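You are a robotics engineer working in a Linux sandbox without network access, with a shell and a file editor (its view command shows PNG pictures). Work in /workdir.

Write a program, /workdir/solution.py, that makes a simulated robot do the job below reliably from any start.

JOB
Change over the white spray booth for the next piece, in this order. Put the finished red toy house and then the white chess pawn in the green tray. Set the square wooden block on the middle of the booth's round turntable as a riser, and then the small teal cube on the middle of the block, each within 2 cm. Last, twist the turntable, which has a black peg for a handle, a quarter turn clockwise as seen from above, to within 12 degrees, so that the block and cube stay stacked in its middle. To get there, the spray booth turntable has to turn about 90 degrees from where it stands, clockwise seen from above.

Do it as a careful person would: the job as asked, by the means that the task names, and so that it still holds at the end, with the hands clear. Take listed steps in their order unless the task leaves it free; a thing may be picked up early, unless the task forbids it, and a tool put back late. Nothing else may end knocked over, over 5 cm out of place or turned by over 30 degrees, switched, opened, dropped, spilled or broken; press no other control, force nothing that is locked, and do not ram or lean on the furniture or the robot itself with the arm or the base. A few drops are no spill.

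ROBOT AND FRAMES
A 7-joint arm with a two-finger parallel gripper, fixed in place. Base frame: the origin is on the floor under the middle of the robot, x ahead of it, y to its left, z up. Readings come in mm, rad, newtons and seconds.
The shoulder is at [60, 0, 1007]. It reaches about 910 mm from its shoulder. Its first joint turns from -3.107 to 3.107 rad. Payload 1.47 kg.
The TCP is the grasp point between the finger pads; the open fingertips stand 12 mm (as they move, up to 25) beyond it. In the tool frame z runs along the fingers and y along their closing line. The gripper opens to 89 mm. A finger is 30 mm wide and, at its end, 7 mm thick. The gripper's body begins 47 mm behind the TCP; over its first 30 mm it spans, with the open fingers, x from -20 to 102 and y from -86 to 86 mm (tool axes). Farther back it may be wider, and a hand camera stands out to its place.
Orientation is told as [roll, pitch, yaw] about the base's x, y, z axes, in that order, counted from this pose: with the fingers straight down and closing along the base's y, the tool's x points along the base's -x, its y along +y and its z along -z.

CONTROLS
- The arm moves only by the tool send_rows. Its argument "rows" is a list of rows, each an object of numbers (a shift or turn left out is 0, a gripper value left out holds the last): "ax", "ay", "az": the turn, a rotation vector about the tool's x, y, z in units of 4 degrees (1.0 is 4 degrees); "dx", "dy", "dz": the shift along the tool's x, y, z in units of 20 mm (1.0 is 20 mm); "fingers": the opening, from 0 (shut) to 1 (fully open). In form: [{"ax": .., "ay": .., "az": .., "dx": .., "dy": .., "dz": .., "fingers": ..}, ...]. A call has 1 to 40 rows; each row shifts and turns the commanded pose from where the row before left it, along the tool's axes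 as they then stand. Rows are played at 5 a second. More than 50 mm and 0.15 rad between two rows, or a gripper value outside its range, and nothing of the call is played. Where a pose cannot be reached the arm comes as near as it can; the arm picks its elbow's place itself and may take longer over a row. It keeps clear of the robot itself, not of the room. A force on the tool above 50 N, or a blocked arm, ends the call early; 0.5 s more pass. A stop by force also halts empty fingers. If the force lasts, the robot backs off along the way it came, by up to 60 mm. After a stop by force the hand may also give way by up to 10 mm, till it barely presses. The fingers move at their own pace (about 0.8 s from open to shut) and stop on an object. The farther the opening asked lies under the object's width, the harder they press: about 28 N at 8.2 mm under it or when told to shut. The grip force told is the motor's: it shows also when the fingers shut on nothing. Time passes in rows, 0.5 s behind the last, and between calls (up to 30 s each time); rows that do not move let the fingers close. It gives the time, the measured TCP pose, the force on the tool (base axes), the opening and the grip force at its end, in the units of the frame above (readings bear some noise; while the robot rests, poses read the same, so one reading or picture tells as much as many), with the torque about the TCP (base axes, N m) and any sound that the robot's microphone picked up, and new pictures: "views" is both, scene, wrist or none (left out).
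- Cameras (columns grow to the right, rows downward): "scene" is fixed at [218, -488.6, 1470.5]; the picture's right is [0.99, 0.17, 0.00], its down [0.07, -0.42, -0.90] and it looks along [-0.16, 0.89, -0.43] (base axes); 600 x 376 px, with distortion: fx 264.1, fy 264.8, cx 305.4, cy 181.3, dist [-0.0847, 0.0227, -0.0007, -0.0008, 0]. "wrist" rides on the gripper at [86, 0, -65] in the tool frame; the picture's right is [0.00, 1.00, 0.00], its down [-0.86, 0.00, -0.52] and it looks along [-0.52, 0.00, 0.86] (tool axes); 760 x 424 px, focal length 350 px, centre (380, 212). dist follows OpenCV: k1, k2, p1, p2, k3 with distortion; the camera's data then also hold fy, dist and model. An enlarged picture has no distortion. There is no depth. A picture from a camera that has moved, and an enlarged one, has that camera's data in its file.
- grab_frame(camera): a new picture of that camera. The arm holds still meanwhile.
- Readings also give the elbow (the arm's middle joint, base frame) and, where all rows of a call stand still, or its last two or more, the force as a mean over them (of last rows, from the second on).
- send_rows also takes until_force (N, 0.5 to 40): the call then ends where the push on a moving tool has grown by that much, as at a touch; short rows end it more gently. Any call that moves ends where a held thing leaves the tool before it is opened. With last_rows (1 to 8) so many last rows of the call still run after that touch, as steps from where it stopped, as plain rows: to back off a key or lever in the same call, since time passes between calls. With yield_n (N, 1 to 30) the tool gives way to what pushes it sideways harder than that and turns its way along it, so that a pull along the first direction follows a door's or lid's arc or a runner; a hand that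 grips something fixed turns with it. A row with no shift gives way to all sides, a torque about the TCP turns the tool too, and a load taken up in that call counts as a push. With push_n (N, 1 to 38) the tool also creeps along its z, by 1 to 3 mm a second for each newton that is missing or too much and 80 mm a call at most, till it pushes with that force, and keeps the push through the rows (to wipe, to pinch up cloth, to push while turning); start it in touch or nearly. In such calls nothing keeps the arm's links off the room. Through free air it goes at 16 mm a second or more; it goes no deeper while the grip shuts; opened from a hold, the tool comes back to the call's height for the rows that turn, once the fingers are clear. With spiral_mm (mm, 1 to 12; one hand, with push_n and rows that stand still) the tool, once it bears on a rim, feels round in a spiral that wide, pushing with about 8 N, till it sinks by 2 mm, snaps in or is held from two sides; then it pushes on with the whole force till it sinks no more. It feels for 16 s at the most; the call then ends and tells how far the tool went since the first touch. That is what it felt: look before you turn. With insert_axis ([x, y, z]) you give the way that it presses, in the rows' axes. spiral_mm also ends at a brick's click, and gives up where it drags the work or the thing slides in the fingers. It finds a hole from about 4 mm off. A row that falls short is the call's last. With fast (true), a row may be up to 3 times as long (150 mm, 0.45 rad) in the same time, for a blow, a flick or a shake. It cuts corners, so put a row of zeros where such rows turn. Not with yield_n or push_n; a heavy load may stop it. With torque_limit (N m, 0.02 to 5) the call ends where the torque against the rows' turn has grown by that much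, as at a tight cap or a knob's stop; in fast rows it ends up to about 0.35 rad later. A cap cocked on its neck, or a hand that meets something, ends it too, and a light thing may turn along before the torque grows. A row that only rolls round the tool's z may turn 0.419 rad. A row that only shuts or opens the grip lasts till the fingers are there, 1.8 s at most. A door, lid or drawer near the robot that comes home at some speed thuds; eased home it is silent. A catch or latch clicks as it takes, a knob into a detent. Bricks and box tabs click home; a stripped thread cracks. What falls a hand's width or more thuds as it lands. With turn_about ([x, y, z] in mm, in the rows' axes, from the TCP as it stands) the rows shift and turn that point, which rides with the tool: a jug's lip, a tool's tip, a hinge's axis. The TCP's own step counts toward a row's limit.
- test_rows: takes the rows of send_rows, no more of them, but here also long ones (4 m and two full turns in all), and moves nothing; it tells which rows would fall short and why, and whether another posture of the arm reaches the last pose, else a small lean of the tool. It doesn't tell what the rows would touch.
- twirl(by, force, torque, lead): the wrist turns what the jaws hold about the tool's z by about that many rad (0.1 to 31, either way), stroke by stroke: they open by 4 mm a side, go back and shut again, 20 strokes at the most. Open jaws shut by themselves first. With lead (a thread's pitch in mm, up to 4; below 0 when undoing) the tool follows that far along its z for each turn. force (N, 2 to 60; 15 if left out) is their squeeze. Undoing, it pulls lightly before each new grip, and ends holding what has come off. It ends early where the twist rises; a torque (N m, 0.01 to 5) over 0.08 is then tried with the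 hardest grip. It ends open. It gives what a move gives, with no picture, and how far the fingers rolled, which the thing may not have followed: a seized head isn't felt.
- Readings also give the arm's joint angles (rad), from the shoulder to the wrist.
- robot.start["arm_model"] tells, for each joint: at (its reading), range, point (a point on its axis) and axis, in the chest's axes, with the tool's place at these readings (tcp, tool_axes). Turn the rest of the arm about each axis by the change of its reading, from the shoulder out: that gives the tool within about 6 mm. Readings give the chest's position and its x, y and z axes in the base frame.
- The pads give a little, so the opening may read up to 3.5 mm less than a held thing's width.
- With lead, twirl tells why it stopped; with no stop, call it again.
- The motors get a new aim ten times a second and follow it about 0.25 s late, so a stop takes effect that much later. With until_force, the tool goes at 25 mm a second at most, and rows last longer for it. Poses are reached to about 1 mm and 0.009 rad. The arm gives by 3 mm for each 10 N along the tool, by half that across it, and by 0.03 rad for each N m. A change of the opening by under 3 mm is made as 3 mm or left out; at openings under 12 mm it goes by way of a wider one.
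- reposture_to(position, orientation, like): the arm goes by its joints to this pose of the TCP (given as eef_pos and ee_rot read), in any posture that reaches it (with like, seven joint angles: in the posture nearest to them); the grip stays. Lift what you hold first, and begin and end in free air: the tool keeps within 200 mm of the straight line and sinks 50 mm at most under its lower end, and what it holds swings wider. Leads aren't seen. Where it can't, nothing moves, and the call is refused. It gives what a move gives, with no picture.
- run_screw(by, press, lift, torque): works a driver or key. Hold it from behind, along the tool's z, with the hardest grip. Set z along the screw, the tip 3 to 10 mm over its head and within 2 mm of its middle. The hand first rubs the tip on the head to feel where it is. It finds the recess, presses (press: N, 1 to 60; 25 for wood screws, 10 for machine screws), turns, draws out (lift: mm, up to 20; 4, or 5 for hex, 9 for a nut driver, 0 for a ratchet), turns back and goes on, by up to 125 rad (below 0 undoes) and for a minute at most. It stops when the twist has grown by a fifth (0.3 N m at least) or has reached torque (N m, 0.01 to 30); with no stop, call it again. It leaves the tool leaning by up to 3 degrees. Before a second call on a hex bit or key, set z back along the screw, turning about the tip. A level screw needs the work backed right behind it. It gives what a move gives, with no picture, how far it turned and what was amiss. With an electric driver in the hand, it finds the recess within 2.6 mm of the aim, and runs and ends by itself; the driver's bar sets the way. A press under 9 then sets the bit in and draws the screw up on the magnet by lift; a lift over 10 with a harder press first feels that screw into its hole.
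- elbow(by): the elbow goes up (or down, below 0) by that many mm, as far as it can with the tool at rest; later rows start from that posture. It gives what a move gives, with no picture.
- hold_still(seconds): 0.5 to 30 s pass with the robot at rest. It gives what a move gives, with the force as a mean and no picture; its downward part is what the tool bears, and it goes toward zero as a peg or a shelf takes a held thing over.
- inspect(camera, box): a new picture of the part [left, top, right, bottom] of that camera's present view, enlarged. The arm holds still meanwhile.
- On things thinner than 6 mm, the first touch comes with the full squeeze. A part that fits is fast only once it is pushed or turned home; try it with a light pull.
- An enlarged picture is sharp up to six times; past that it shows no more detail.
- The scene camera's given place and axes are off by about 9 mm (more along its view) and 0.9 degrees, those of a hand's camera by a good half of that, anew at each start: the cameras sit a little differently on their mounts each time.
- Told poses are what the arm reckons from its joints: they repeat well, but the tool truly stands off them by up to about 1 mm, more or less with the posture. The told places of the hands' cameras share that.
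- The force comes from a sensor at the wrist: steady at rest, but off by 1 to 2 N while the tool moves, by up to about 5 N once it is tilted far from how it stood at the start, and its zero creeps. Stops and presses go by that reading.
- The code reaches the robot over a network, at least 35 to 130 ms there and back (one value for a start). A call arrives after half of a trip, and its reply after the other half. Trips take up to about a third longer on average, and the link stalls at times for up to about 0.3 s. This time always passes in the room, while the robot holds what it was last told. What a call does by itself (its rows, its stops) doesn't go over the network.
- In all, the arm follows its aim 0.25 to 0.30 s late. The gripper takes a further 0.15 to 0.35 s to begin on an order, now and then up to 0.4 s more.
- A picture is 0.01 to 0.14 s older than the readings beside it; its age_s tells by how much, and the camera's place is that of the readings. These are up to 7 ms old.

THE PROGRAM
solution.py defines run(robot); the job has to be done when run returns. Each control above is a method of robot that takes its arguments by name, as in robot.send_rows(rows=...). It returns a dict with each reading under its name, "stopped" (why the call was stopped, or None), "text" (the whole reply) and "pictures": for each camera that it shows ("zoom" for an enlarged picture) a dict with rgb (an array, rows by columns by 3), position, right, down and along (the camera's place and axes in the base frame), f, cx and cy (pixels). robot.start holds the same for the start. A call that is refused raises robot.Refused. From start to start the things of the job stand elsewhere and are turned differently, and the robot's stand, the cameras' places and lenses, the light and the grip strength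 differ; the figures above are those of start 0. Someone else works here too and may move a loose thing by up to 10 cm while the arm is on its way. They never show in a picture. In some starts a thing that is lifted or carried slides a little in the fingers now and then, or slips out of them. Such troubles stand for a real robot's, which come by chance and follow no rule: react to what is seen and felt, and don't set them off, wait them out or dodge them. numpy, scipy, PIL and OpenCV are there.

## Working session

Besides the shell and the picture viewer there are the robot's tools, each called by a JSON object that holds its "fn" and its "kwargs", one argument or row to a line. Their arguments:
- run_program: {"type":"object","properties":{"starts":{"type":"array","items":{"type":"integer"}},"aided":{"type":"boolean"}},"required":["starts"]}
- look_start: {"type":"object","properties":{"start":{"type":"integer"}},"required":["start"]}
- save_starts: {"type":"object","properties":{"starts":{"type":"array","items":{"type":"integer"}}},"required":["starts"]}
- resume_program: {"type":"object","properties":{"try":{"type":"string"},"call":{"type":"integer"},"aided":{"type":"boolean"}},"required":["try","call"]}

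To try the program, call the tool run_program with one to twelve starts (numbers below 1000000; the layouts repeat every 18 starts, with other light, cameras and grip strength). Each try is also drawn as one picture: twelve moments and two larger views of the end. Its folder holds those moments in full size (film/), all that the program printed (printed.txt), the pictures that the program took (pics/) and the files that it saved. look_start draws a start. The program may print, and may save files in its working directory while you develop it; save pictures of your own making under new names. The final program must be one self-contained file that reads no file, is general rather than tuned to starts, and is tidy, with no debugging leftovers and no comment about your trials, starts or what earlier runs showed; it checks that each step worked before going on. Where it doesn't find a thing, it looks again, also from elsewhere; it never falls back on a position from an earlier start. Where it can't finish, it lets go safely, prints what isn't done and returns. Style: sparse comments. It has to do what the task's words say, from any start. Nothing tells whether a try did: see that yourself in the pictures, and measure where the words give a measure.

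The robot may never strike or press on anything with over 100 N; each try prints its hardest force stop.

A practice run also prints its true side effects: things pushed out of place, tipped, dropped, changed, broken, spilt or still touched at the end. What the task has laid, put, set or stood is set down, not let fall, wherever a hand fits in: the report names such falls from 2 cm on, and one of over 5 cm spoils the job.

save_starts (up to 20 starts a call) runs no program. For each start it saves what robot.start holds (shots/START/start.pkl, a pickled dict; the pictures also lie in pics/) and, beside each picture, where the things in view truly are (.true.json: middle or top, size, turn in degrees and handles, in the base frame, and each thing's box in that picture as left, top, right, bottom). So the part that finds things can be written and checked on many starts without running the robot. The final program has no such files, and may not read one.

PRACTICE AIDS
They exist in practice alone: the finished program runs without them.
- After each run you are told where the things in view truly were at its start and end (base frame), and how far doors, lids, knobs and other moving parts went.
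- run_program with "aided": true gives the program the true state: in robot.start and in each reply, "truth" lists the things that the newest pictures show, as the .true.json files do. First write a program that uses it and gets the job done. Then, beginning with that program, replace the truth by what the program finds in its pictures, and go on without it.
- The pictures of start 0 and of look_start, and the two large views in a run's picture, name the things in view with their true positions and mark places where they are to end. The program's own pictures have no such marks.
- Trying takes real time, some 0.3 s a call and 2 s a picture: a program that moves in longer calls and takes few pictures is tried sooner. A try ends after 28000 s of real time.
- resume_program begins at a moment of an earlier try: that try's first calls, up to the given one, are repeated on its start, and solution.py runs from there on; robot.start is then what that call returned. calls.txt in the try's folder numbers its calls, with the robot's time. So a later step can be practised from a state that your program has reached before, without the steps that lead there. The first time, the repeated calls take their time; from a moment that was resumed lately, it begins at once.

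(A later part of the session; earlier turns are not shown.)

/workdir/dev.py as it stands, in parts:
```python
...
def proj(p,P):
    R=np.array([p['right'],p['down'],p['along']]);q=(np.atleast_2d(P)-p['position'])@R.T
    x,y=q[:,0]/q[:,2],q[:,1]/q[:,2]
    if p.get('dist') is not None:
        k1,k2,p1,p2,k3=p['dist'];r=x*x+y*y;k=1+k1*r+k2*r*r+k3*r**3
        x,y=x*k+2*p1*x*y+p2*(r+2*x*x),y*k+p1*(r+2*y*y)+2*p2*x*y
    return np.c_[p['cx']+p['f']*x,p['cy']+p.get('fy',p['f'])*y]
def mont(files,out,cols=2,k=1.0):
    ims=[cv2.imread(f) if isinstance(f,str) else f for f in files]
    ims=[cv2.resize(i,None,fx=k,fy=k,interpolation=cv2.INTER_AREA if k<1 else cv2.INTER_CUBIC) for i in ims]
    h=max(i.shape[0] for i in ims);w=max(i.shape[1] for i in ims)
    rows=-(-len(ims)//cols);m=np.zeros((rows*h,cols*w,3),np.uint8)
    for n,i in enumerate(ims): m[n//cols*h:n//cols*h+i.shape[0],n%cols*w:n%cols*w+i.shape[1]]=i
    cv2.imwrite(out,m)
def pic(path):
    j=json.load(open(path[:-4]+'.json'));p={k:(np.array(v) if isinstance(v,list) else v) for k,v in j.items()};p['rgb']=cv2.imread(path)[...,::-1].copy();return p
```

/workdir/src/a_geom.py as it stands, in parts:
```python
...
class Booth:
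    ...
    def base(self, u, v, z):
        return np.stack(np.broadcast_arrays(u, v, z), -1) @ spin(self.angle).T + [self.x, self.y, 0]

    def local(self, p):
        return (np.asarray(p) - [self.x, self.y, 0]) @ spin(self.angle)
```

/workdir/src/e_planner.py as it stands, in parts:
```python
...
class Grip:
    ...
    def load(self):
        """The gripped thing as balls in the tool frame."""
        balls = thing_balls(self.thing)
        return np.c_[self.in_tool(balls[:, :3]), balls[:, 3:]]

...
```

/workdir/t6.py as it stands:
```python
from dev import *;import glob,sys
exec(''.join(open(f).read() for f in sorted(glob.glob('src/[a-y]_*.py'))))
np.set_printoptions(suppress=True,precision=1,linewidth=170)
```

```bash
cd /workdir && cut -c1-230 runs/025_start0/log.txt | sed -n 1,150p | grep -v '^   #.*send_rows n=1 ' | cut -c1-200 | sed -n 25,135p
```

```text
PICK house
  grip [ 41. -14. 962.] h-28 t35 w40 o66 cost 0.33 0.1s
  go [  41.  -14. 1024.] h-28 t45
   #23 reposture_to n=0 {} t=49.1 z=996.8 w=88.7 F=[-0.2, -0.3, 0.2] q=[0.43, -0.22, 0.0, 2.48, -0.01, 0.21, 0.02] 
   #24 reposture_to n=0 {} t=50.9 z=992.4 w=88.7 F=[-0.1, -0.1, 0.6] q=[0.36, -0.01, 0.09, 2.22, -0.61, 0.37, 0.86] 
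   #25 reposture_to n=0 {} t=52.0 z=1023.6 w=88.7 F=[0.0, -0.4, 0.6] q=[0.38, 0.12, 0.12, 2.06, -0.65, 0.24, 0.76] 
  pic7 1.1s | house 0.99 [ 51 -18 930] e[ 0.7 -0.7] 0
   #29 send_rows n=19 {'until_force': 7} t=60.0 z=961.6 w=66.0 F=[-0.4, -0.1, 0.3] q=[0.42, 0.23, 0.09, 2.02, -0.37, 0.3, 0.48] 
   #31 send_rows n=8 {} t=64.5 z=1023.4 w=40.1 F=[-0.3, 0.1, 0.7] q=[0.48, 0.12, 0.01, 2.07, -0.57, 0.19, 0.65] 
PLACE house
  go [-97. 423. 997.] h-10 t41
   #32 send_rows n=7 {} t=67.2 z=1034.5 w=40.1 F=[-0.3, 0.2, 0.1] q=[0.56, -0.15, 0.09, 2.3, -0.77, 0.34, 0.97] 
   #33 send_rows n=5 {} t=68.8 z=1039.2 w=40.1 F=[0.2, 0.1, 0.2] q=[0.57, -0.43, 0.22, 2.53, -0.93, 0.44, 1.27] 
   #34 reposture_to n=0 {} t=69.9 z=1039.9 w=40.1 F=[0.1, 0.3, 0.2] q=[0.75, -0.42, 0.06, 2.52, -1.02, 0.49, 1.33] 
   #35 send_rows n=4 {} t=71.3 z=1042.9 w=40.1 F=[0.0, 0.3, 0.1] q=[0.73, -0.7, 0.19, 2.75, -1.19, 0.53, 1.63] 
   #36 reposture_to n=0 {} t=72.4 z=1043.3 w=40.1 F=[0.0, 0.0, 0.2] q=[0.93, -0.68, 0.04, 2.74, -1.28, 0.64, 1.68] 
   #37 send_rows n=9 {} t=74.8 z=1052.4 w=40.1 F=[-0.2, -0.4, -0.2] q=[1.17, -0.91, 0.14, 2.88, -1.19, 0.53, 1.57] 
   #38 reposture_to n=0 {} t=75.8 z=1051.7 w=40.1 F=[-0.7, 0.3, -0.4] q=[1.3, -0.9, 0.04, 2.87, -1.28, 0.62, 1.62] 
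   #39 send_rows n=5 {} t=77.4 z=1047.2 w=40.1 F=[-0.6, -0.2, -0.2] q=[1.35, -0.48, 0.04, 2.55, -1.09, 0.62, 1.54] 
   #40 send_rows n=6 {} t=79.4 z=995.8 w=40.1 F=[0.0, 0.3, 0.0] q=[1.37, -0.06, 0.06, 2.22, -0.89, 0.66, 1.46] 
  pic8 0.9s | tray 1.00/0.6 [-85 403 900] e[-1.1 -0. ] 0
   #43 send_rows n=13 {'until_force': 5} t=84.7 z=950.6 w=40.1 F=[-0.5, -0.2, 0.2] q=[1.35, 0.02, 0.06, 2.22, -0.81, 0.6, 1.4] 
   #44 send_rows n=25 {'until_force': 4} t=88.0 z=938.8 w=40.1 F=[-0.4, -0.5, 1.0] q=[1.34, 0.04, 0.06, 2.23, -0.83, 0.58, 1.42] stopped in row 14: the force on the tool changed by as much 
   #46 send_rows n=7 {} t=91.2 z=1000.5 w=54.1 F=[-0.2, -0.3, -0.2] q=[1.35, -0.07, 0.09, 2.21, -0.87, 0.66, 1.44] 
  pic9 0.9s | tray 0.95/0.6 [-84 403 900] e[-0.9  0. ] 0 | house 0.98 [-89 422 903] e[ 1.1 -0.6] 0
PICK pawn
  grip [-192.   61.  945.] h15 t35 w20 o46 cost 0.05 0.7s
  go [-192.   61. 1007.] h15 t35
   #50 reposture_to n=0 {} t=97.2 z=1011.0 w=88.7 F=[-0.4, -0.1, 0.0] q=[1.35, -0.78, 0.08, 2.74, -0.66, 0.87, 1.34] 
   #51 reposture_to n=0 {} t=99.0 z=1005.3 w=88.7 F=[-0.5, -0.1, 0.0] q=[0.84, -0.71, 0.04, 2.75, -0.27, 0.59, 0.52] 
   #52 reposture_to n=0 {} t=101.5 z=1007.9 w=88.7 F=[-0.5, -0.1, 0.0] q=[0.4, -0.65, -0.01, 2.69, 0.57, 0.68, -1.03] 
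  pic10 0.9s | pawn 0.96 [-185   63  900] e[-0.4 -0.1] | block 0.98 [-245  256  900] e[-1.5 -0.2] -0
   #56 send_rows n=14 {'until_force': 7} t=108.4 z=944.9 w=45.9 F=[-0.7, -0.4, 0.3] q=[0.51, -0.55, -0.07, 2.8, 0.71, 0.47, -1.18] 
   #58 send_rows n=7 {} t=112.4 z=1006.3 w=19.0 F=[-0.5, -0.2, -0.1] q=[0.41, -0.66, -0.02, 2.7, 0.57, 0.68, -1.03] 
PLACE pawn
  go [ -66.  370. 1010.] h-46 t44
   #59 send_rows n=3 {} t=114.0 z=1016.5 w=19.0 F=[-0.5, -0.8, 0.0] q=[0.36, -0.73, 0.16, 2.69, 0.51, 0.73, -0.74] 
   #60 reposture_to n=0 {} t=115.1 z=1016.1 w=19.0 F=[-0.2, -0.2, 0.1] q=[0.56, -0.73, -0.02, 2.71, 0.31, 0.68, -0.6] 
   #61 send_rows n=2 {} t=116.1 z=1031.4 w=19.0 F=[-0.8, -0.1, -0.1] q=[0.5, -0.8, 0.16, 2.71, 0.28, 0.71, -0.36] 
   #62 reposture_to n=0 {} t=117.2 z=1031.4 w=19.0 F=[-0.6, 0.1, -0.3] q=[0.69, -0.8, -0.01, 2.72, 0.06, 0.69, -0.18] 
   #63 send_rows n=2 {} t=118.2 z=1050.3 w=19.0 F=[-0.3, -0.6, 0.2] q=[0.64, -0.88, 0.17, 2.74, 0.06, 0.68, 0.05] 
   #64 reposture_to n=0 {} t=119.4 z=1051.4 w=19.0 F=[-0.6, -0.4, -0.1] q=[0.81, -0.87, 0.01, 2.73, -0.17, 0.69, 0.22] 
   #65 send_rows n=3 {} t=120.7 z=1077.6 w=0.0 F=[-0.6, -0.6, -0.1] q=[0.77, -0.95, 0.16, 2.75, -0.18, 0.64, 0.47] stopped in row 3: the held thing left the tool; the commande
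!! SETBACK go the pawn slipped out
FIND pawn
  go [-278.  196. 1043.] h-12 t40
   #67 reposture_to n=0 {} t=123.8 z=1042.7 w=88.7 F=[-0.8, 0.0, 0.2] q=[1.11, -1.27, 0.02, 2.92, -0.41, 0.9, 0.7] 
  pic11 7.0s | cube 0.90 [-281  138  900] e[0.3 0.9] -1 | block 0.93/0.9 [-245  255  900] e[-1.  -0.8] 0 | pawn1 0.92 [-260  201  900] e[ 0.1 -0.3] -90 | house 0.98 [-89 422 903] e[ 1.1 -0.6] 0
PICK pawn
  grip [-261.  196.  930.] h86 t30 w52 o78 cost 1.66 0.5s
  go [-261.  196.  992.] h86 t30
   #70 reposture_to n=0 {} t=136.1 z=992.8 w=88.7 F=[-0.3, -0.6, -0.8] q=[0.55, -0.56, -0.01, 2.54, 0.53, 1.31, -1.92] 
  pic12 2.7s | cube 0.90 [-281  138  900] e[0.3 0.9] -1 | block 0.98 [-245  255  900] e[-1.2 -1.1] 0 | pawn1 0.89 [-260  201  900] e[ 0.6 -0.8] 89
   #74 send_rows n=14 {'until_force': 7} t=144.6 z=930.4 w=77.5 F=[0.1, -0.1, -0.4] q=[0.57, -0.49, -0.0, 2.66, 0.58, 1.12, -2.01] 
   #76 send_rows n=7 {} t=147.8 z=954.6 w=18.0 F=[0.0, -0.3, -0.4] q=[0.56, -0.53, -0.01, 2.62, 0.55, 1.19, -1.97] stopped in row 3: the held thing left the tool; the commande
PLACE pawn
  go [-85. 368. 995.] h-58 t37
   #77 send_rows n=3 {} t=148.8 z=960.0 w=0.0 F=[0.2, -0.5, -0.3] q=[0.56, -0.56, 0.03, 2.63, 0.56, 1.17, -1.87] stopped in row 2: the held thing left the tool; the commande
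!! SETBACK go the pawn slipped out
FIND pawn
  go [-262.  199. 1058.] h54 t10
   #79 reposture_to n=0 {} t=152.3 z=1058.0 w=88.7 F=[0.1, -0.6, -0.3] q=[0.81, -0.69, 0.0, 2.41, 0.15, 1.32, -0.95] 
  pic13 5.7s | cube 0.84 [-283  136  900] e[-1.8 -0.7] -6 | block 0.99 [-247  256  900] e[-1.6 -1.2] -0 | pawn1 0.76 [-284  214  900] e[-1.1 -1.5] 88
PICK pawn
  grip [-287.  199.  930.] h82 t30 w52 o78 cost 2.75 0.5s
  go [-287.  199.  992.] h82 t30
   #82 reposture_to n=0 {} t=161.6 z=992.3 w=88.7 F=[-0.3, -0.9, -0.5] q=[0.53, -0.7, -0.01, 2.63, 0.53, 1.32, -1.85] 
  pic14 1.9s | cube 0.84 [-283  136  900] e[-1.8 -0.7] -6 | block 1.00 [-247  257  900] e[-1.6 -0.6] -0 | pawn1 0.94 [-283  215  900] e[-0.7 -0.8] 87
   #86 send_rows n=14 {'until_force': 7} t=169.3 z=930.8 w=77.5 F=[0.0, -0.9, -0.2] q=[0.55, -0.64, -0.0, 2.77, 0.58, 1.13, -1.93] 
   #89 send_rows n=7 {} t=176.0 z=992.6 w=78.5 F=[-0.3, -0.3, -1.0] q=[0.54, -0.72, -0.02, 2.64, 0.53, 1.31, -1.84] 
  pic15 2.0s | cube 0.84 [-283  136  900] e[-1.8 -0.7] -6 | block 1.00 [-247  258  900] e[-0.8 -0.6] 1 | pawn1 0.97 [-294  220  900] e[-0.4 -1.3] 85
FIND pawn
  go [-300.  209. 1058.] h57 t10
   #93 reposture_to n=0 {} t=182.3 z=1057.9 w=88.7 F=[0.2, -0.7, -0.1] q=[0.85, -0.83, 0.0, 2.48, 0.15, 1.39, -0.96] 
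  pic16 1.9s | cube 0.98 [-283  136  900] e[-1.1 -0.6] 0 | block 1.00 [-247  257  900] e[-1.1 -1.1] 0 | pawn1 0.86 [-295  220  900] e[-1.1 -1.3] 85
!! SETBACK pick the pawn was missed
PICK pawn
  grip [-300.  205.  930.] h71 t30 w52 o78 cost 1.92 0.6s
  go [-300.  205.  992.] h71 t30
   #96 reposture_to n=0 {} t=187.6 z=992.0 w=88.7 F=[-0.2, -0.3, -0.4] q=[0.52, -0.86, 0.01, 2.74, 0.55, 1.28, -1.67] 
  pic17 1.8s | cube 0.98 [-283  136  900] e[-1.1 -0.6] 0 | block 1.00 [-246  258  900] e[-0.5 -0.6] 1 | pawn1 0.98 [-293  220  900] e[ 0.3 -1.3] 85
   #100 send_rows n=14 {'until_force': 7} t=195.1 z=930.5 w=77.9 F=[-0.2, -0.5, -0.5] q=[0.55, -0.79, 0.0, 2.87, 0.61, 1.1, -1.78] 
   #103 send_rows n=7 {} t=201.1 z=992.9 w=78.5 F=[-0.1, -0.5, -1.0] q=[0.54, -0.86, -0.0, 2.73, 0.54, 1.27, -1.67] 
  pic18 1.7s | cube 0.98 [-283  136  900] e[-1.1 -0.6] 0 | block 0.99 [-247  258  900] e[-1.  -0.5] 1 | pawn1 0.96 [-299  226  900] e[-0.2 -1. ] 85
FIND pawn
  go [-308.  217. 1058.] h44 t10
   #107 reposture_to n=0 {} t=207.1 z=1058.2 w=88.4 F=[-0.3, -0.2, -0.1] q=[0.93, -0.89, -0.01, 2.52, 0.1, 1.37, -0.65] 
  pic19 1.9s | cube 0.98 [-283  136  900] e[-1.2 -0.3] 0 | block 0.99 [-247  257  900] e[-1.3 -1. ] 1 | pawn1 0.74 [-300  225  900] e[-0.5 -1.4] 85
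!! SETBACK pick the pawn was missed
PICK pawn
  grip [-307.  211.  930.] h64 t30 w52 o78 cost 1.92 0.6s
  go [-307.  211.  992.] h64 t30
   #110 reposture_to n=0 {} t=212.6 z=992.4 w=88.4 F=[0.1, 0.1, -0.6] q=[0.56, -0.98, 0.0, 2.8, 0.54, 1.24, -1.5] 
  pic20 1.7s | cube 0.98 [-283  136  900] e[-1.2 -0.3] 0 | block 0.99 [-247  258  900] e[-0.7 -0.5] 1 | pawn1 0.98 [-299  225  900] e[ 0.3 -1.1] 85
   #114 send_rows n=14 {'until_force': 7} t=220.2 z=930.0 w=78.5 F=[-0.3, -0.1, -0.5] q=[0.6, -0.92, 0.01, 2.95, 0.6, 1.05, -1.59] 
   #117 send_rows n=7 {} t=225.7 z=992.7 w=77.5 F=[-0.3, 0.0, -0.5] q=[0.58, -0.97, -0.01, 2.8, 0.54, 1.23, -1.5] 
  pic21 1.7s | cube 0.98 [-283  136  900] e[-1.2 -0.3] 0 | block 0.99 [-247  258  900] e[-0.8 -0.4] 1
FIND pawn
  go [-307.  217. 1058.] h44 t10
   #121 reposture_to n=0 {} t=231.6 z=1057.6 w=88.4 F=[-0.2, -0.7, -0.8] q=[0.93, -0.88, -0.01, 2.52, 0.1, 1.37, -0.65] 
  pic22 2.1s | cube 0.98 [-283  137  900] e[-1.4 -0.2] 0 | block 0.99 [-247  257  900] e[-1.4 -0.9] 0
  go [-293.  223. 1125.] h-16 t10
   #124 reposture_to n=0 {} t=237.1 z=1125.0 w=88.4 F=[0.1, 0.1, -0.1] q=[1.05, -0.77, 0.03, 2.26, -0.08, 1.5, 0.57] 
  pic23 2.9s | cube 0.82 [-283  138  900] e[-0.9  1.3] -1 | block 0.80 [-247  258  900] e[-1.3  0.2] 0
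```

View /workdir/runs/025_start0/film.png

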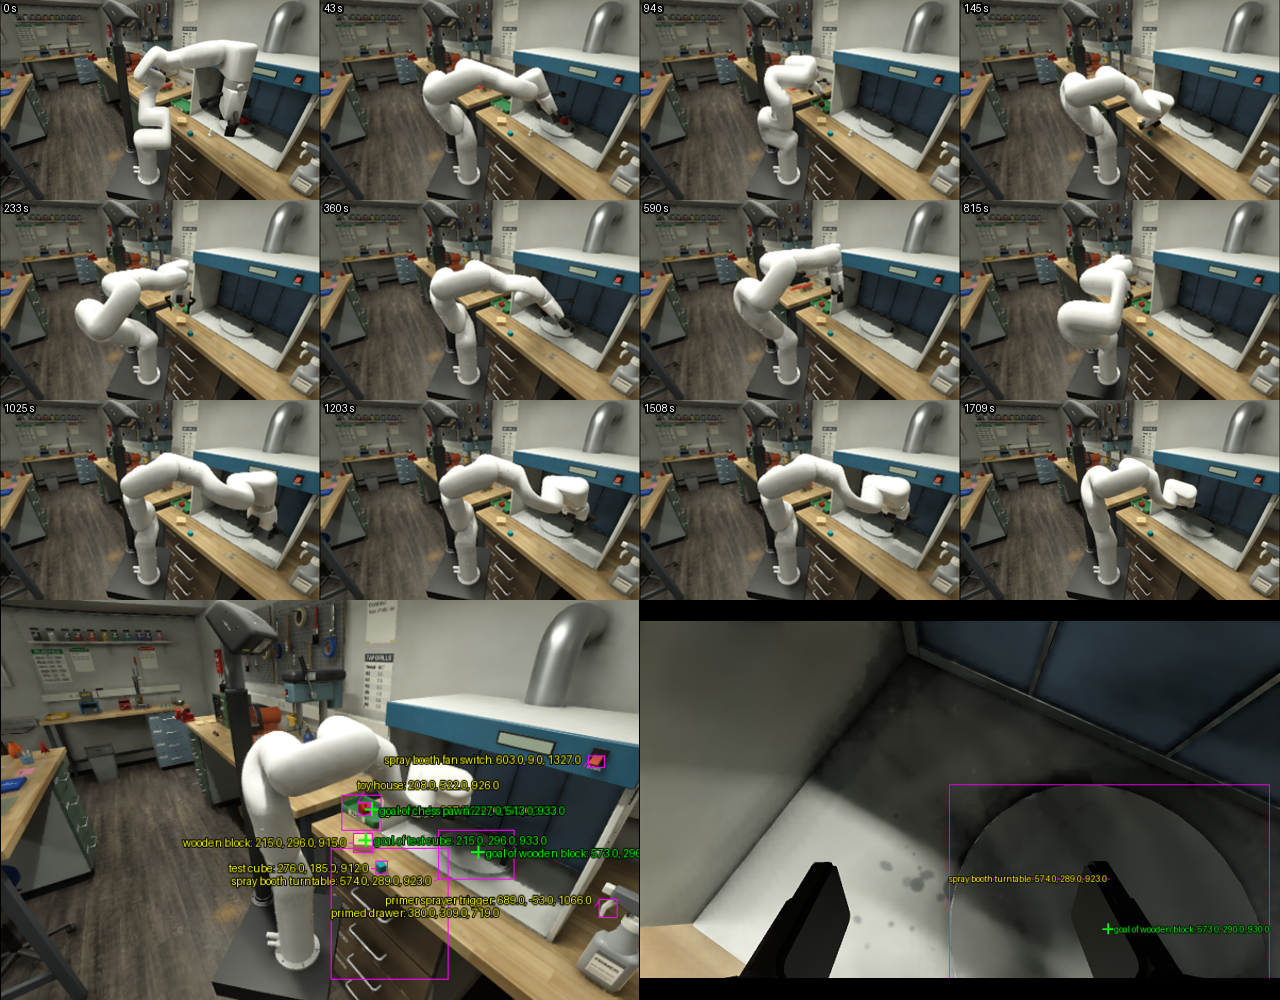

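```bash
cd /workdir && grep -n "#7[5-6] \|#8[7-8] \|#10[12] " runs/025_start0/log.txt | cut -c1-150; echo; awk '/^PICK block/{f=1} f' runs/025_start15/log.txt | grep -v 'send_rows n=1 ' | cut -c1-190 | sed -n 1,75p
```

```text
87:   #75 send_rows n=1 {} t=146.8 z=934.2 w=48.3 F=[0.5, -0.7, 6.8] q=[0.56, -0.49, -0.01, 2.65, 0.57, 1.13, -2.01] 
88:   #76 send_rows n=7 {} t=147.8 z=954.6 w=18.0 F=[0.0, -0.3, -0.4] q=[0.56, -0.53, -0.01, 2.62, 0.55, 1.19, -1.97] stopped in row 3: the held thing
105:   #87 send_rows n=1 {} t=171.9 z=932.4 w=34.7 F=[1.0, -2.8, 3.8] q=[0.55, -0.64, -0.01, 2.76, 0.58, 1.14, -1.94] 
106:   #88 send_rows n=1 {} t=174.0 z=932.5 w=78.5 F=[-0.1, -0.6, -0.9] q=[0.55, -0.64, -0.01, 2.76, 0.58, 1.14, -1.94] 
122:   #101 send_rows n=1 {} t=197.0 z=932.6 w=34.7 F=[0.3, -2.6, 3.5] q=[0.55, -0.8, 0.01, 2.86, 0.6, 1.1, -1.77] 
123:   #102 send_rows n=1 {} t=199.0 z=932.6 w=78.5 F=[-0.5, -0.3, -0.3] q=[0.55, -0.8, 0.01, 2.86, 0.6, 1.1, -1.77] 

PICK block
  grip [-245.  189.  929.] h65 t35 w60 o86 cost 0.11 0.2s
  go [-245.  189.  991.] h65 t35
   #79 reposture_to n=0 {} t=139.7 z=1027.3 w=88.9 F=[-0.2, -0.1, -0.2] q=[1.4, -0.02, 0.04, 2.02, -0.68, 1.05, 1.58] 
   #80 reposture_to n=0 {} t=143.4 z=990.8 w=88.9 F=[-0.2, 0.0, 0.3] q=[1.07, -0.8, 0.0, 2.92, 0.84, 0.36, -1.07] 
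   #81 reposture_to n=0 {} t=145.1 z=991.7 w=88.9 F=[0.1, -0.2, -0.2] q=[0.53, -0.65, -0.01, 2.65, 0.67, 1.12, -1.69] 
  pic11 1.1s | block 0.98 [-243  195  900] e[0.2 0.8] 0
   #84 send_rows n=14 {'until_force': 7} t=150.8 z=928.5 w=88.9 F=[-0.2, -0.1, 0.2] q=[0.57, -0.56, -0.02, 2.77, 0.76, 0.95, -1.83] 
   #86 send_rows n=7 {} t=155.1 z=990.2 w=60.1 F=[-0.2, 0.1, -0.4] q=[0.54, -0.65, -0.02, 2.66, 0.67, 1.12, -1.7] 
PLACE block
  go [  -5.   -1. 1021.] h15 t45
   #87 send_rows n=9 {} t=157.4 z=1000.1 w=11.7 F=[-0.2, -0.2, 0.2] q=[0.52, -0.32, -0.08, 2.42, 0.8, 0.94, -1.69] stopped in row 8: the held thing left the tool; the commande
!! SETBACK go the block slipped out
FIND block
  go [-227.   80. 1022.] h26 t50
   #89 reposture_to n=0 {} t=160.7 z=1021.4 w=88.9 F=[-0.1, -0.1, -0.2] q=[0.23, -0.83, -0.02, 2.8, 0.97, 0.89, -1.56] 
  pic12 4.4s | house 0.97 [-127  382  903] e[0.4 0.4] -1 | cube 0.94 [-291  117  900] e[-0.4  1.5] 1
  go [-245.  197. 1085.] h-34 t50
   #92 reposture_to n=0 {} t=170.5 z=1086.1 w=88.9 F=[0.2, -0.5, -0.3] q=[1.36, -0.92, 0.03, 2.68, -0.86, 1.15, 1.46] 
  pic13 5.7s | house 0.97 [-127  382  903] e[0.4 0.4] -1 | pawn 1.00 [-42 391 903] e[0.6 0. ] | block 0.99 [-249  204  900] e[-5.4  9.9] -14 | cube 0.94 [-291  117  900] e[-0.4  1.5] 1
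PICK block
  grip [-253.  200.  929.] h51 t35 w60 o86 cost 0.07 0.2s
  go [-253.  200.  991.] h51 t35
   #95 reposture_to n=0 {} t=181.6 z=991.5 w=88.9 F=[0.0, 0.0, -0.1] q=[0.61, -0.83, 0.01, 2.79, 0.65, 0.96, -1.37] 
  pic14 3.0s | block 0.98 [-250  205  900] e[-6.2 10.6] -14
   #98 send_rows n=14 {'until_force': 7} t=189.2 z=929.1 w=88.9 F=[-0.2, -0.2, 0.4] q=[0.68, -0.74, -0.01, 2.92, 0.77, 0.77, -1.51] 
   #100 send_rows n=7 {} t=193.4 z=990.6 w=60.1 F=[-0.4, -0.1, -0.4] q=[0.62, -0.84, -0.0, 2.8, 0.65, 0.96, -1.37] 
PLACE block
  go [  -5.   -1. 1021.] h15 t45
   #101 send_rows n=8 {} t=195.8 z=1005.9 w=60.1 F=[0.1, -0.4, -0.8] q=[0.6, -0.47, -0.03, 2.59, 0.83, 0.61, -1.33] 
   #102 send_rows n=4 {} t=197.3 z=1002.3 w=60.1 F=[0.2, -0.3, -0.5] q=[0.6, -0.3, -0.04, 2.46, 0.88, 0.53, -1.31] 
   #103 send_rows n=8 {} t=199.5 z=1021.4 w=60.1 F=[0.0, -0.4, -0.3] q=[0.54, 0.01, -0.11, 2.12, 0.95, 0.51, -1.34] 
  pic15 1.0s
   #106 send_rows n=15 {'until_force': 5} t=205.2 z=974.8 w=60.1 F=[-0.1, -0.5, -0.4] q=[0.56, 0.1, -0.11, 2.09, 0.7, 0.54, -1.13] 
   #107 send_rows n=25 {'until_force': 4} t=209.4 z=959.0 w=60.1 F=[0.1, -0.2, 0.7] q=[0.55, 0.12, -0.1, 2.1, 0.75, 0.5, -1.17] stopped in row 18: the force on the tool changed by as much 
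   #109 send_rows n=8 {} t=212.9 z=1021.1 w=73.9 F=[-0.2, -0.2, 0.1] q=[0.52, 0.01, -0.09, 2.12, 0.94, 0.52, -1.34] 
  pic16 1.5s | block 1.00 [  0   1 930] e[1.1 0.3] 1
PICK cube
  grip [-293.  127.  932.] h-77 t45 w25 o51 cost 0.24 0.2s
  go [-293.  127.  994.] h-77 t45
   #113 reposture_to n=0 {} t=218.4 z=1006.5 w=88.9 F=[0.0, -0.2, 0.4] q=[0.52, -0.4, -0.06, 2.57, 0.67, 0.4, -0.96] 
   #114 reposture_to n=0 {} t=221.4 z=1014.0 w=88.9 F=[-0.2, -0.7, 0.1] q=[0.74, -0.68, -0.03, 2.68, -0.52, 0.71, 0.92] 
   #115 reposture_to n=0 {} t=223.5 z=993.8 w=88.9 F=[0.2, -0.2, -0.4] q=[1.23, -0.66, 0.06, 2.68, -0.73, 1.43, 2.06] 
  pic17 1.1s | cube 0.97 [-290  115  900] e[ 0.4 -0.8] 1
   #119 send_rows n=14 {'until_force': 7} t=230.6 z=931.1 w=50.8 F=[-0.1, -0.5, 0.2] q=[1.19, -0.56, 0.06, 2.78, -0.78, 1.25, 2.18] 
   #121 send_rows n=7 {} t=234.1 z=994.2 w=24.9 F=[0.3, 0.0, 0.2] q=[1.21, -0.66, 0.06, 2.67, -0.72, 1.42, 2.05] 
PLACE cube
  go [  -9.   -2. 1054.] h15 t55
   #122 send_rows n=5 {} t=235.9 z=1004.2 w=24.9 F=[0.1, -0.8, 0.1] q=[1.18, -0.54, -0.14, 2.57, -0.89, 1.13, 1.79] 
   #123 reposture_to n=0 {} t=237.1 z=1004.9 w=24.9 F=[0.0, -0.7, -0.2] q=[0.91, -0.55, 0.09, 2.6, -0.78, 1.03, 1.7] 
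   #124 send_rows n=6 {} t=239.0 z=1029.0 w=24.9 F=[-0.1, -0.4, -0.4] q=[0.83, -0.43, -0.08, 2.5, -0.94, 0.73, 1.44] 
   #125 send_rows n=4 {} t=240.4 z=1011.8 w=20.5 F=[0.0, -0.7, -0.1] q=[0.92, -0.43, -0.22, 2.49, -0.72, 0.7, 1.05] 
   #126 reposture_to n=0 {} t=241.1 z=1011.7 w=0.0 F=[-0.3, -0.7, -0.1] q=[0.92, -0.43, -0.22, 2.49, -0.72, 0.7, 1.05] the held thing left the tool; the commanded pose is now the 
!! SETBACK go the cube slipped out
FIND cube
  go [-236.  114. 1020.] h-27 t40
   #128 reposture_to n=0 {} t=244.7 z=1019.6 w=88.9 F=[-0.1, -0.3, -0.1] q=[0.78, -1.0, 0.03, 2.9, -0.48, 0.67, 0.78] 
  pic18 1.5s | cube 0.96 [-230   77  900] e[ 60.1 -38.8] -24
PICK cube
  grip [-232.   67.  932.] h78 t45 w25 o51 cost 0.32 0.2s
  go [-232.   67.  994.] h78 t45
   #131 reposture_to n=0 {} t=249.3 z=1022.5 w=88.9 F=[-0.1, -0.5, 0.1] q=[0.62, -0.86, 0.02, 2.74, -0.0, 0.8, 0.05] 
   #132 reposture_to n=0 {} t=252.0 z=1003.6 w=88.9 F=[0.0, -0.4, 0.1] q=[0.26, -0.58, -0.01, 2.54, 0.54, 1.12, -1.57] 
   #133 reposture_to n=0 {} t=253.6 z=993.5 w=88.9 F=[0.2, -0.4, 0.0] q=[0.1, -0.2, -0.01, 2.29, 0.67, 1.51, -2.26] 
  pic19 1.3s | cube 0.97 [-231   79  900] e[ 59.3 -37. ] -24
   #137 send_rows n=14 {'until_force': 7} t=261.0 z=931.2 w=50.8 F=[0.0, -0.3, 0.5] q=[0.11, -0.13, -0.0, 2.39, 0.7, 1.36, -2.37] 
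   #139 send_rows n=7 {} t=264.5 z=993.5 w=24.9 F=[0.2, -0.4, 0.0] q=[0.1, -0.21, -0.02, 2.3, 0.67, 1.51, -2.26] 
PLACE cube
  go [  -9.   -2. 1054.] h15 t55
   #140 send_rows n=8 {} t=266.9 z=1020.9 w=24.9 F=[0.0, -0.6, 0.2] q=[0.14, -0.17, 0.08, 2.26, 0.99, 1.09, -1.86] 
   #141 send_rows n=4 {} t=268.3 z=1010.0 w=24.9 F=[-0.1, -0.3, 0.0] q=[0.17, -0.13, 0.12, 2.29, 1.15, 0.84, -1.8] 
   #142 send_rows n=5 {} t=270.0 z=1053.6 w=24.9 F=[0.2, -0.3, 0.4] q=[0.22, -0.06, 0.18, 2.15, 1.27, 0.55, -1.61] 
   #143 reposture_to n=0 {} t=271.0 z=1053.1 w=24.9 F=[-0.2, -0.5, 0.0] q=[0.22, -0.05, 0.19, 2.15, 1.25, 0.55, -1.6] 
  pic20 1.1s
FIND block
```

```bash
cd /workdir && grep -B4 -A5 REFUSED runs/025_start6/log.txt | cut -c1-190; grep -B3 -A3 REFUSED runs/025_start0/log.txt | cut -c1-190 | head -30
```

```text
  go [-234.  296. 1119.] h48 t30
   #9 reposture_to n=0 {} t=22.0 z=1118.2 w=88.8 F=[-0.2, -0.1, 0.2] q=[0.75, -0.17, 0.07, 2.0, 0.02, 0.8, -0.01] 
  pic3 1.4s | tray 0.86 [-218  388  900] e[ 0.3 -0.4] -0 | block 0.99 [-268  132  900] e[ 0.5 -0. ] 0
  go [-386. -142. 1094.] h-10 t40
!! REFUSED reposture_to it found no way there; nothing moved [-0.2, -1.62, 0.0, 2.85, 0.01, 1.22, -0.01]
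   #13 reposture_to n=0 {} t=26.5 z=1122.9 w=88.8 F=[-0.2, 0.2, 0.5] q=[0.61, -0.61, 0.05, 2.32, 0.05, 0.94, -0.02] 
   #14 reposture_to n=0 {} t=28.1 z=1121.5 w=88.8 F=[0.0, 0.0, -0.2] q=[0.35, -1.08, 0.03, 2.59, 0.04, 1.06, -0.03] 
!! REFUSED reposture_to it found no way there; nothing moved [-0.2, -1.62, 0.0, 2.85, 0.01, 1.22, -0.01]
   #16 reposture_to n=0 {} t=29.5 z=1111.9 w=88.8 F=[0.0, 0.0, 0.1] q=[0.24, -1.28, 0.02, 2.7, -0.01, 1.12, 0.05] 
   #17 reposture_to n=0 {} t=30.6 z=1102.4 w=88.8 F=[-0.2, 0.1, 0.1] q=[0.08, -1.48, 0.0, 2.78, -0.04, 1.18, 0.07] 
   #18 reposture_to n=0 {} t=31.8 z=1093.6 w=88.8 F=[0.2, -0.1, 0.2] q=[-0.19, -1.62, -0.0, 2.85, 0.0, 1.22, -0.01] 
  pic4 1.3s | pawn 0.96 [-256 -293  900] e[ 0.7 -2.1] | block 0.99 [-267  133  900] e[ 0.5 -0. ] 0 | cube 0.99 [-257   55  900] e[ 0.4 -2.1] -1
FIND peg
  go [-422.  111. 1023.] h17 t60
   #224 reposture_to n=0 {} t=580.0 z=1200.9 w=88.7 F=[0.3, 0.4, 0.0] q=[1.49, -0.72, 0.02, 2.51, 1.83, -1.28, -1.95] 
   #225 reposture_to n=0 {} t=585.5 z=1096.7 w=88.7 F=[-0.7, 0.1, -1.0] q=[-1.5, -0.23, -0.07, 2.22, 0.55, 2.3, -2.6] 
!! REFUSED reposture_to it found no way there; nothing moved [-1.57, -1.34, 0.0, 2.94, 0.66, 2.42, -2.36]
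!! SETBACK go the way was not free
  go [-225.  167. 1130.] h-28 t10
   #227 reposture_to n=0 {} t=590.0 z=1130.0 w=88.7 F=[0.3, -0.3, 0.3] q=[0.84, -0.57, 0.02, 2.13, -0.09, 1.43, 0.57] 
```

```bash
cd /workdir && ls runs/025_start15/ runs/025_start15/pics | head -70; cat dev.py | head -40
```

```text
runs/025_start15/:
calls.pkl
calls.txt
data.pkl
film
film.png
log.txt
pics
printed.txt
solution.py

runs/025_start15/pics:
000_scene.json
000_scene.png
000_wrist.json
000_wrist.png
006_wrist.json
006_wrist.png
012_wrist.json
012_wrist.png
018_wrist.json
018_wrist.png
024_wrist.json
024_wrist.png
028_wrist.json
028_wrist.png
053_wrist.json
053_wrist.png
062_wrist.json
062_wrist.png
068_wrist.json
068_wrist.png
088_wrist.json
088_wrist.png
097_wrist.json
097_wrist.png
103_wrist.json
103_wrist.png
113_wrist.json
113_wrist.png
117_wrist.json
117_wrist.png
121_wrist.json
121_wrist.png
130_wrist.json
130_wrist.png
138_wrist.json
138_wrist.png
144_wrist.json
144_wrist.png
159_wrist.json
159_wrist.png
164_wrist.json
164_wrist.png
176_wrist.json
176_wrist.png
180_wrist.json
180_wrist.png
189_wrist.json
189_wrist.png
192_wrist.json
192_wrist.png
202_wrist.json
202_wrist.png
206_wrist.json
206_wrist.png
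216_wrist.json
216_wrist.png
221_wrist.json
221_wrist.png
import json,pickle,numpy as np,cv2
def load(s):
    d=pickle.load(open(f'/workdir/shots/{s}/start.pkl','rb'))
    T={}
    for c in ('scene','wrist'):
        for t in json.load(open(f'/workdir/shots/{s}/pics/000_{c}.true.json'))['things']: T[t['name']]=t
    return d,T
def booth(T):
    t=T['spray booth turntable']; c=np.array(t['pivot'][:2]); h=np.array(t['handles'][0][:2])
    a=np.arctan2(*(h-c)[::-1])+np.pi/2
    a=np.round(a/(np.pi/4))*np.pi/4
    return c,a
def tob(p,c,a):
    d=np.array(p[:2])-c
    return np.array([d[0]*np.cos(a)+d[1]*np.sin(a),-d[0]*np.sin(a)+d[1]*np.cos(a)])
def fromb(q,c,a):
    q=np.atleast_2d(q).astype(float)
    return np.c_[c[0]+q[:,0]*np.cos(a)-q[:,1]*np.sin(a),c[1]+q[:,0]*np.sin(a)+q[:,1]*np.cos(a),q[:,2]]
def proj(p,P):
    R=np.array([p['right'],p['down'],p['along']]);q=(np.atleast_2d(P)-p['position'])@R.T
    x,y=q[:,0]/q[:,2],q[:,1]/q[:,2]
    if p.get('dist') is not None:
        k1,k2,p1,p2,k3=p['dist'];r=x*x+y*y;k=1+k1*r+k2*r*r+k3*r**3
        x,y=x*k+2*p1*x*y+p2*(r+2*x*x),y*k+p1*(r+2*y*y)+2*p2*x*y
    return np.c_[p['cx']+p['f']*x,p['cy']+p.get('fy',p['f'])*y]
def mont(files,out,cols=2,k=1.0):
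    ims=[cv2.imread(f) if isinstance(f,str) else f for f in files]
    ims=[cv2.resize(i,None,fx=k,fy=k,interpolation=cv2.INTER_AREA if k<1 else cv2.INTER_CUBIC) for i in ims]
    h=max(i.shape[0] for i in ims);w=max(i.shape[1] for i in ims)
    rows=-(-len(ims)//cols);m=np.zeros((rows*h,cols*w,3),np.uint8)
    for n,i in enumerate(ims): m[n//cols*h:n//cols*h+i.shape[0],n%cols*w:n%cols*w+i.shape[1]]=i
    cv2.imwrite(out,m)
def pic(path):
    j=json.load(open(path[:-4]+'.json'));p={k:(np.array(v) if isinstance(v,list) else v) for k,v in j.items()};p['rgb']=cv2.imread(path)[...,::-1].copy();return p
```

```bash
cd /workdir && cat > t20.py <<'E'
exec(open('/workdir/t6.py').read())
R='runs/025_start15/'
D=pickle.load(open(R+'data.pkl','rb'));F=sorted(glob.glob(R+'pics/*_wrist.png'))[1:]
B=Booth(*D[-1]['booth']);ims=[]
for n,p in ((17,(-290,115,912)),(19,(-231,79,912)),(11,(-243,195,915)),(14,(-250,205,915)),(16,(0,0,945)),(22,(0,0,965))):
    P=pic(F[n-1]);x,y=proj(P,B.base(*p))[0].astype(int);im=np.pad(P['rgb'][...,::-1],((90,90),(90,90),(0,0)))[y:y+180,x:x+180]
    ims.append(np.ascontiguousarray(im))
mont(ims,'a.png',3,2.2)
E
python3 t20.py
```

```text
(no output)
```

View /workdir/a.png

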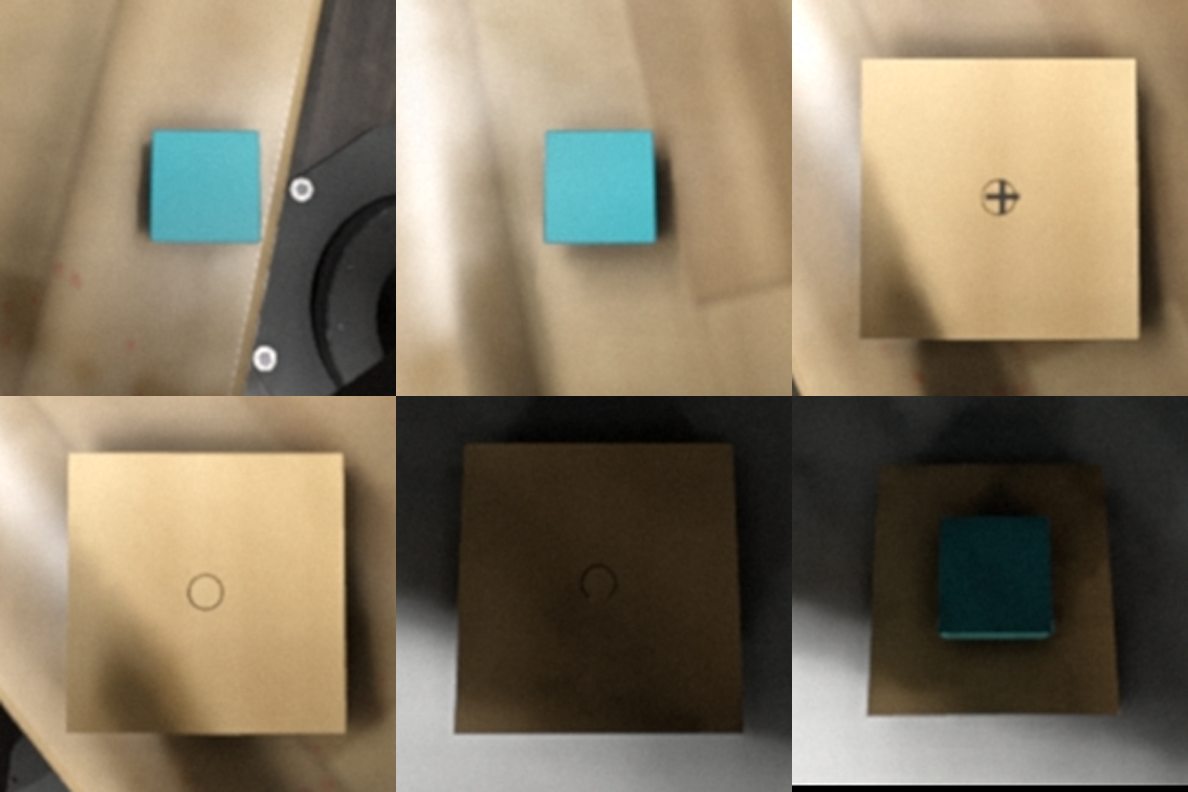

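```bash
cd /workdir && cat > t21.py <<'E'
exec(open('/workdir/t6.py').read())
R=sys.argv[1]
D=pickle.load(open(R+'/data.pkl','rb'));B=Booth(*D[-1]['booth']);last={}
for d in D:
    for n in d['fresh']:
        t=d['truth'][n]
        if n in ('wooden block','test cube','toy house','chess pawn'):
            s=f"{B.local(t['centre']).round()} yaw {t['yaw']} tilt {t.get('tilt')} z {t['foot_top_z']}"
            if last.get(n)!=s: print(d['n'],n,s);last[n]=s
print(D[-1]['truth']['wooden block'])
E
python3 t21.py runs/025_start15; python3 t21.py runs/019_start11 | grep house; grep -n -B8 -A3 'slipped' runs/019_start11/log.txt | cut -c1-170 | grep -v 'n=1 '
```

```text
1 wooden block [-243.  194.  915.] yaw -70.0 tilt 0 z [900.0, 930.0]
1 test cube [-290.  116.  912.] yaw 57.0 tilt 0 z [900.0, 925.0]
1 toy house [-58. -11. 952.] yaw 49.0 tilt 0 z [930.0, 974.0]
1 chess pawn [-171. -113.  925.] yaw 102.0 tilt 0 z [900.0, 951.0]
6 toy house [-128.  382.  987.] yaw 52.0 tilt 2 z [964.0, 1009.0]
7 toy house [-128.  382.  926.] yaw 53.0 tilt 0 z [904.0, 948.0]
9 chess pawn [-40. 388. 993.] yaw 121.0 tilt 10 z [964.0, 1021.0]
10 chess pawn [-43. 391. 929.] yaw 121.0 tilt 0 z [904.0, 955.0]
15 wooden block [   1.    1. 1008.] yaw -121.0 tilt 170 z [988.0, 1028.0]
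24 wooden block [ -0.   1. 945.] yaw -166.0 tilt 180 z [930.0, 960.0]
24 test cube [ -1.   0. 972.] yaw -77.0 tilt 90 z [960.0, 985.0]
26 wooden block [  0.   0. 945.] yaw 149.0 tilt 180 z [930.0, 960.0]
26 test cube [ -1.   0. 972.] yaw -121.0 tilt 90 z [960.0, 985.0]
{'name': 'wooden block', 'centre': [573.0, 291.0, 945.0], 'size': [60.0, 60.0, 30.0], 'yaw': 149.0, 'tilt': 180, 'foot_top_z': [930.0, 960.0]}
1 toy house [ 31.  -2. 952.] yaw 49.0 tilt 0 z [930.0, 974.0]
14 toy house [ 47.  21. 952.] yaw 40.0 tilt 0 z [930.0, 974.0]
16 toy house [-76. 229. 928.] yaw -110.0 tilt 90 z [912.0, 944.0]
18 toy house [-230.  417.  984.] yaw -142.0 tilt 90 z [968.0, 1001.0]
19 toy house [-231.  418.  920.] yaw -142.0 tilt 90 z [904.0, 936.0]
43-   #52 send_rows n=15 {} t=92.9 z=1025.4 w=88.8 F=[0.1, 0.8, 1.0] q=[1.7, 0.42, -0.76, 1.81, 0.65, 0.27, -0.38] 
44-  pic13 1.1s | house 0.97 [ 31  -3 930] e[-0.5 -0.9] 0
45-   #55 elbow n=0 {'by': 11.532159661151809} t=96.2 z=1024.0 w=88.8 F=[0.2, 0.9, 0.8] q=[1.54, 0.37, -0.59, 1.83, 0.44, 0.23, -0.24] 
47-   #57 send_rows n=19 {'until_force': 7} t=101.9 z=962.4 w=58.1 F=[0.0, 0.9, 0.3] q=[1.53, 0.51, -0.6, 1.73, 0.42, 0.4, -0.12] 
49-   #59 send_rows n=8 {} t=105.5 z=1023.7 w=0.0 F=[-0.1, 1.0, 0.7] q=[1.61, 0.4, -0.66, 1.81, 0.36, 0.24, -0.08] stopped in row 8: the held thing left the tool; the com
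51:!! SETBACK pick the house slipped out
52-PICK house
53-FIND house
54-  go [ -92.    5. 1054.] h-3 t40
--
63-   #71 send_rows n=19 {'until_force': 7} t=125.5 z=961.3 w=58.1 F=[-0.4, 0.8, 0.6] q=[1.41, 0.55, -0.44, 1.61, 0.0, 0.44, 0.4] 
65-   #73 send_rows n=8 {} t=129.1 z=1023.5 w=32.0 F=[0.2, 1.5, 0.5] q=[1.53, 0.46, -0.57, 1.69, -0.13, 0.32, 0.51] 
66-PLACE house
67-  go [-155.  389.  997.] h35 t35
68-   #75 send_rows n=34 {} t=134.0 z=1010.6 w=0.0 F=[0.2, 0.8, 0.2] q=[1.85, 0.09, -0.45, 2.12, -0.59, 0.27, 0.78] stopped in row 19: the held thing left the tool; the c
70:!! SETBACK go the house slipped out
71-PICK house
72-FIND house
73-  go [-257.  204. 1023.] h5 t50
```

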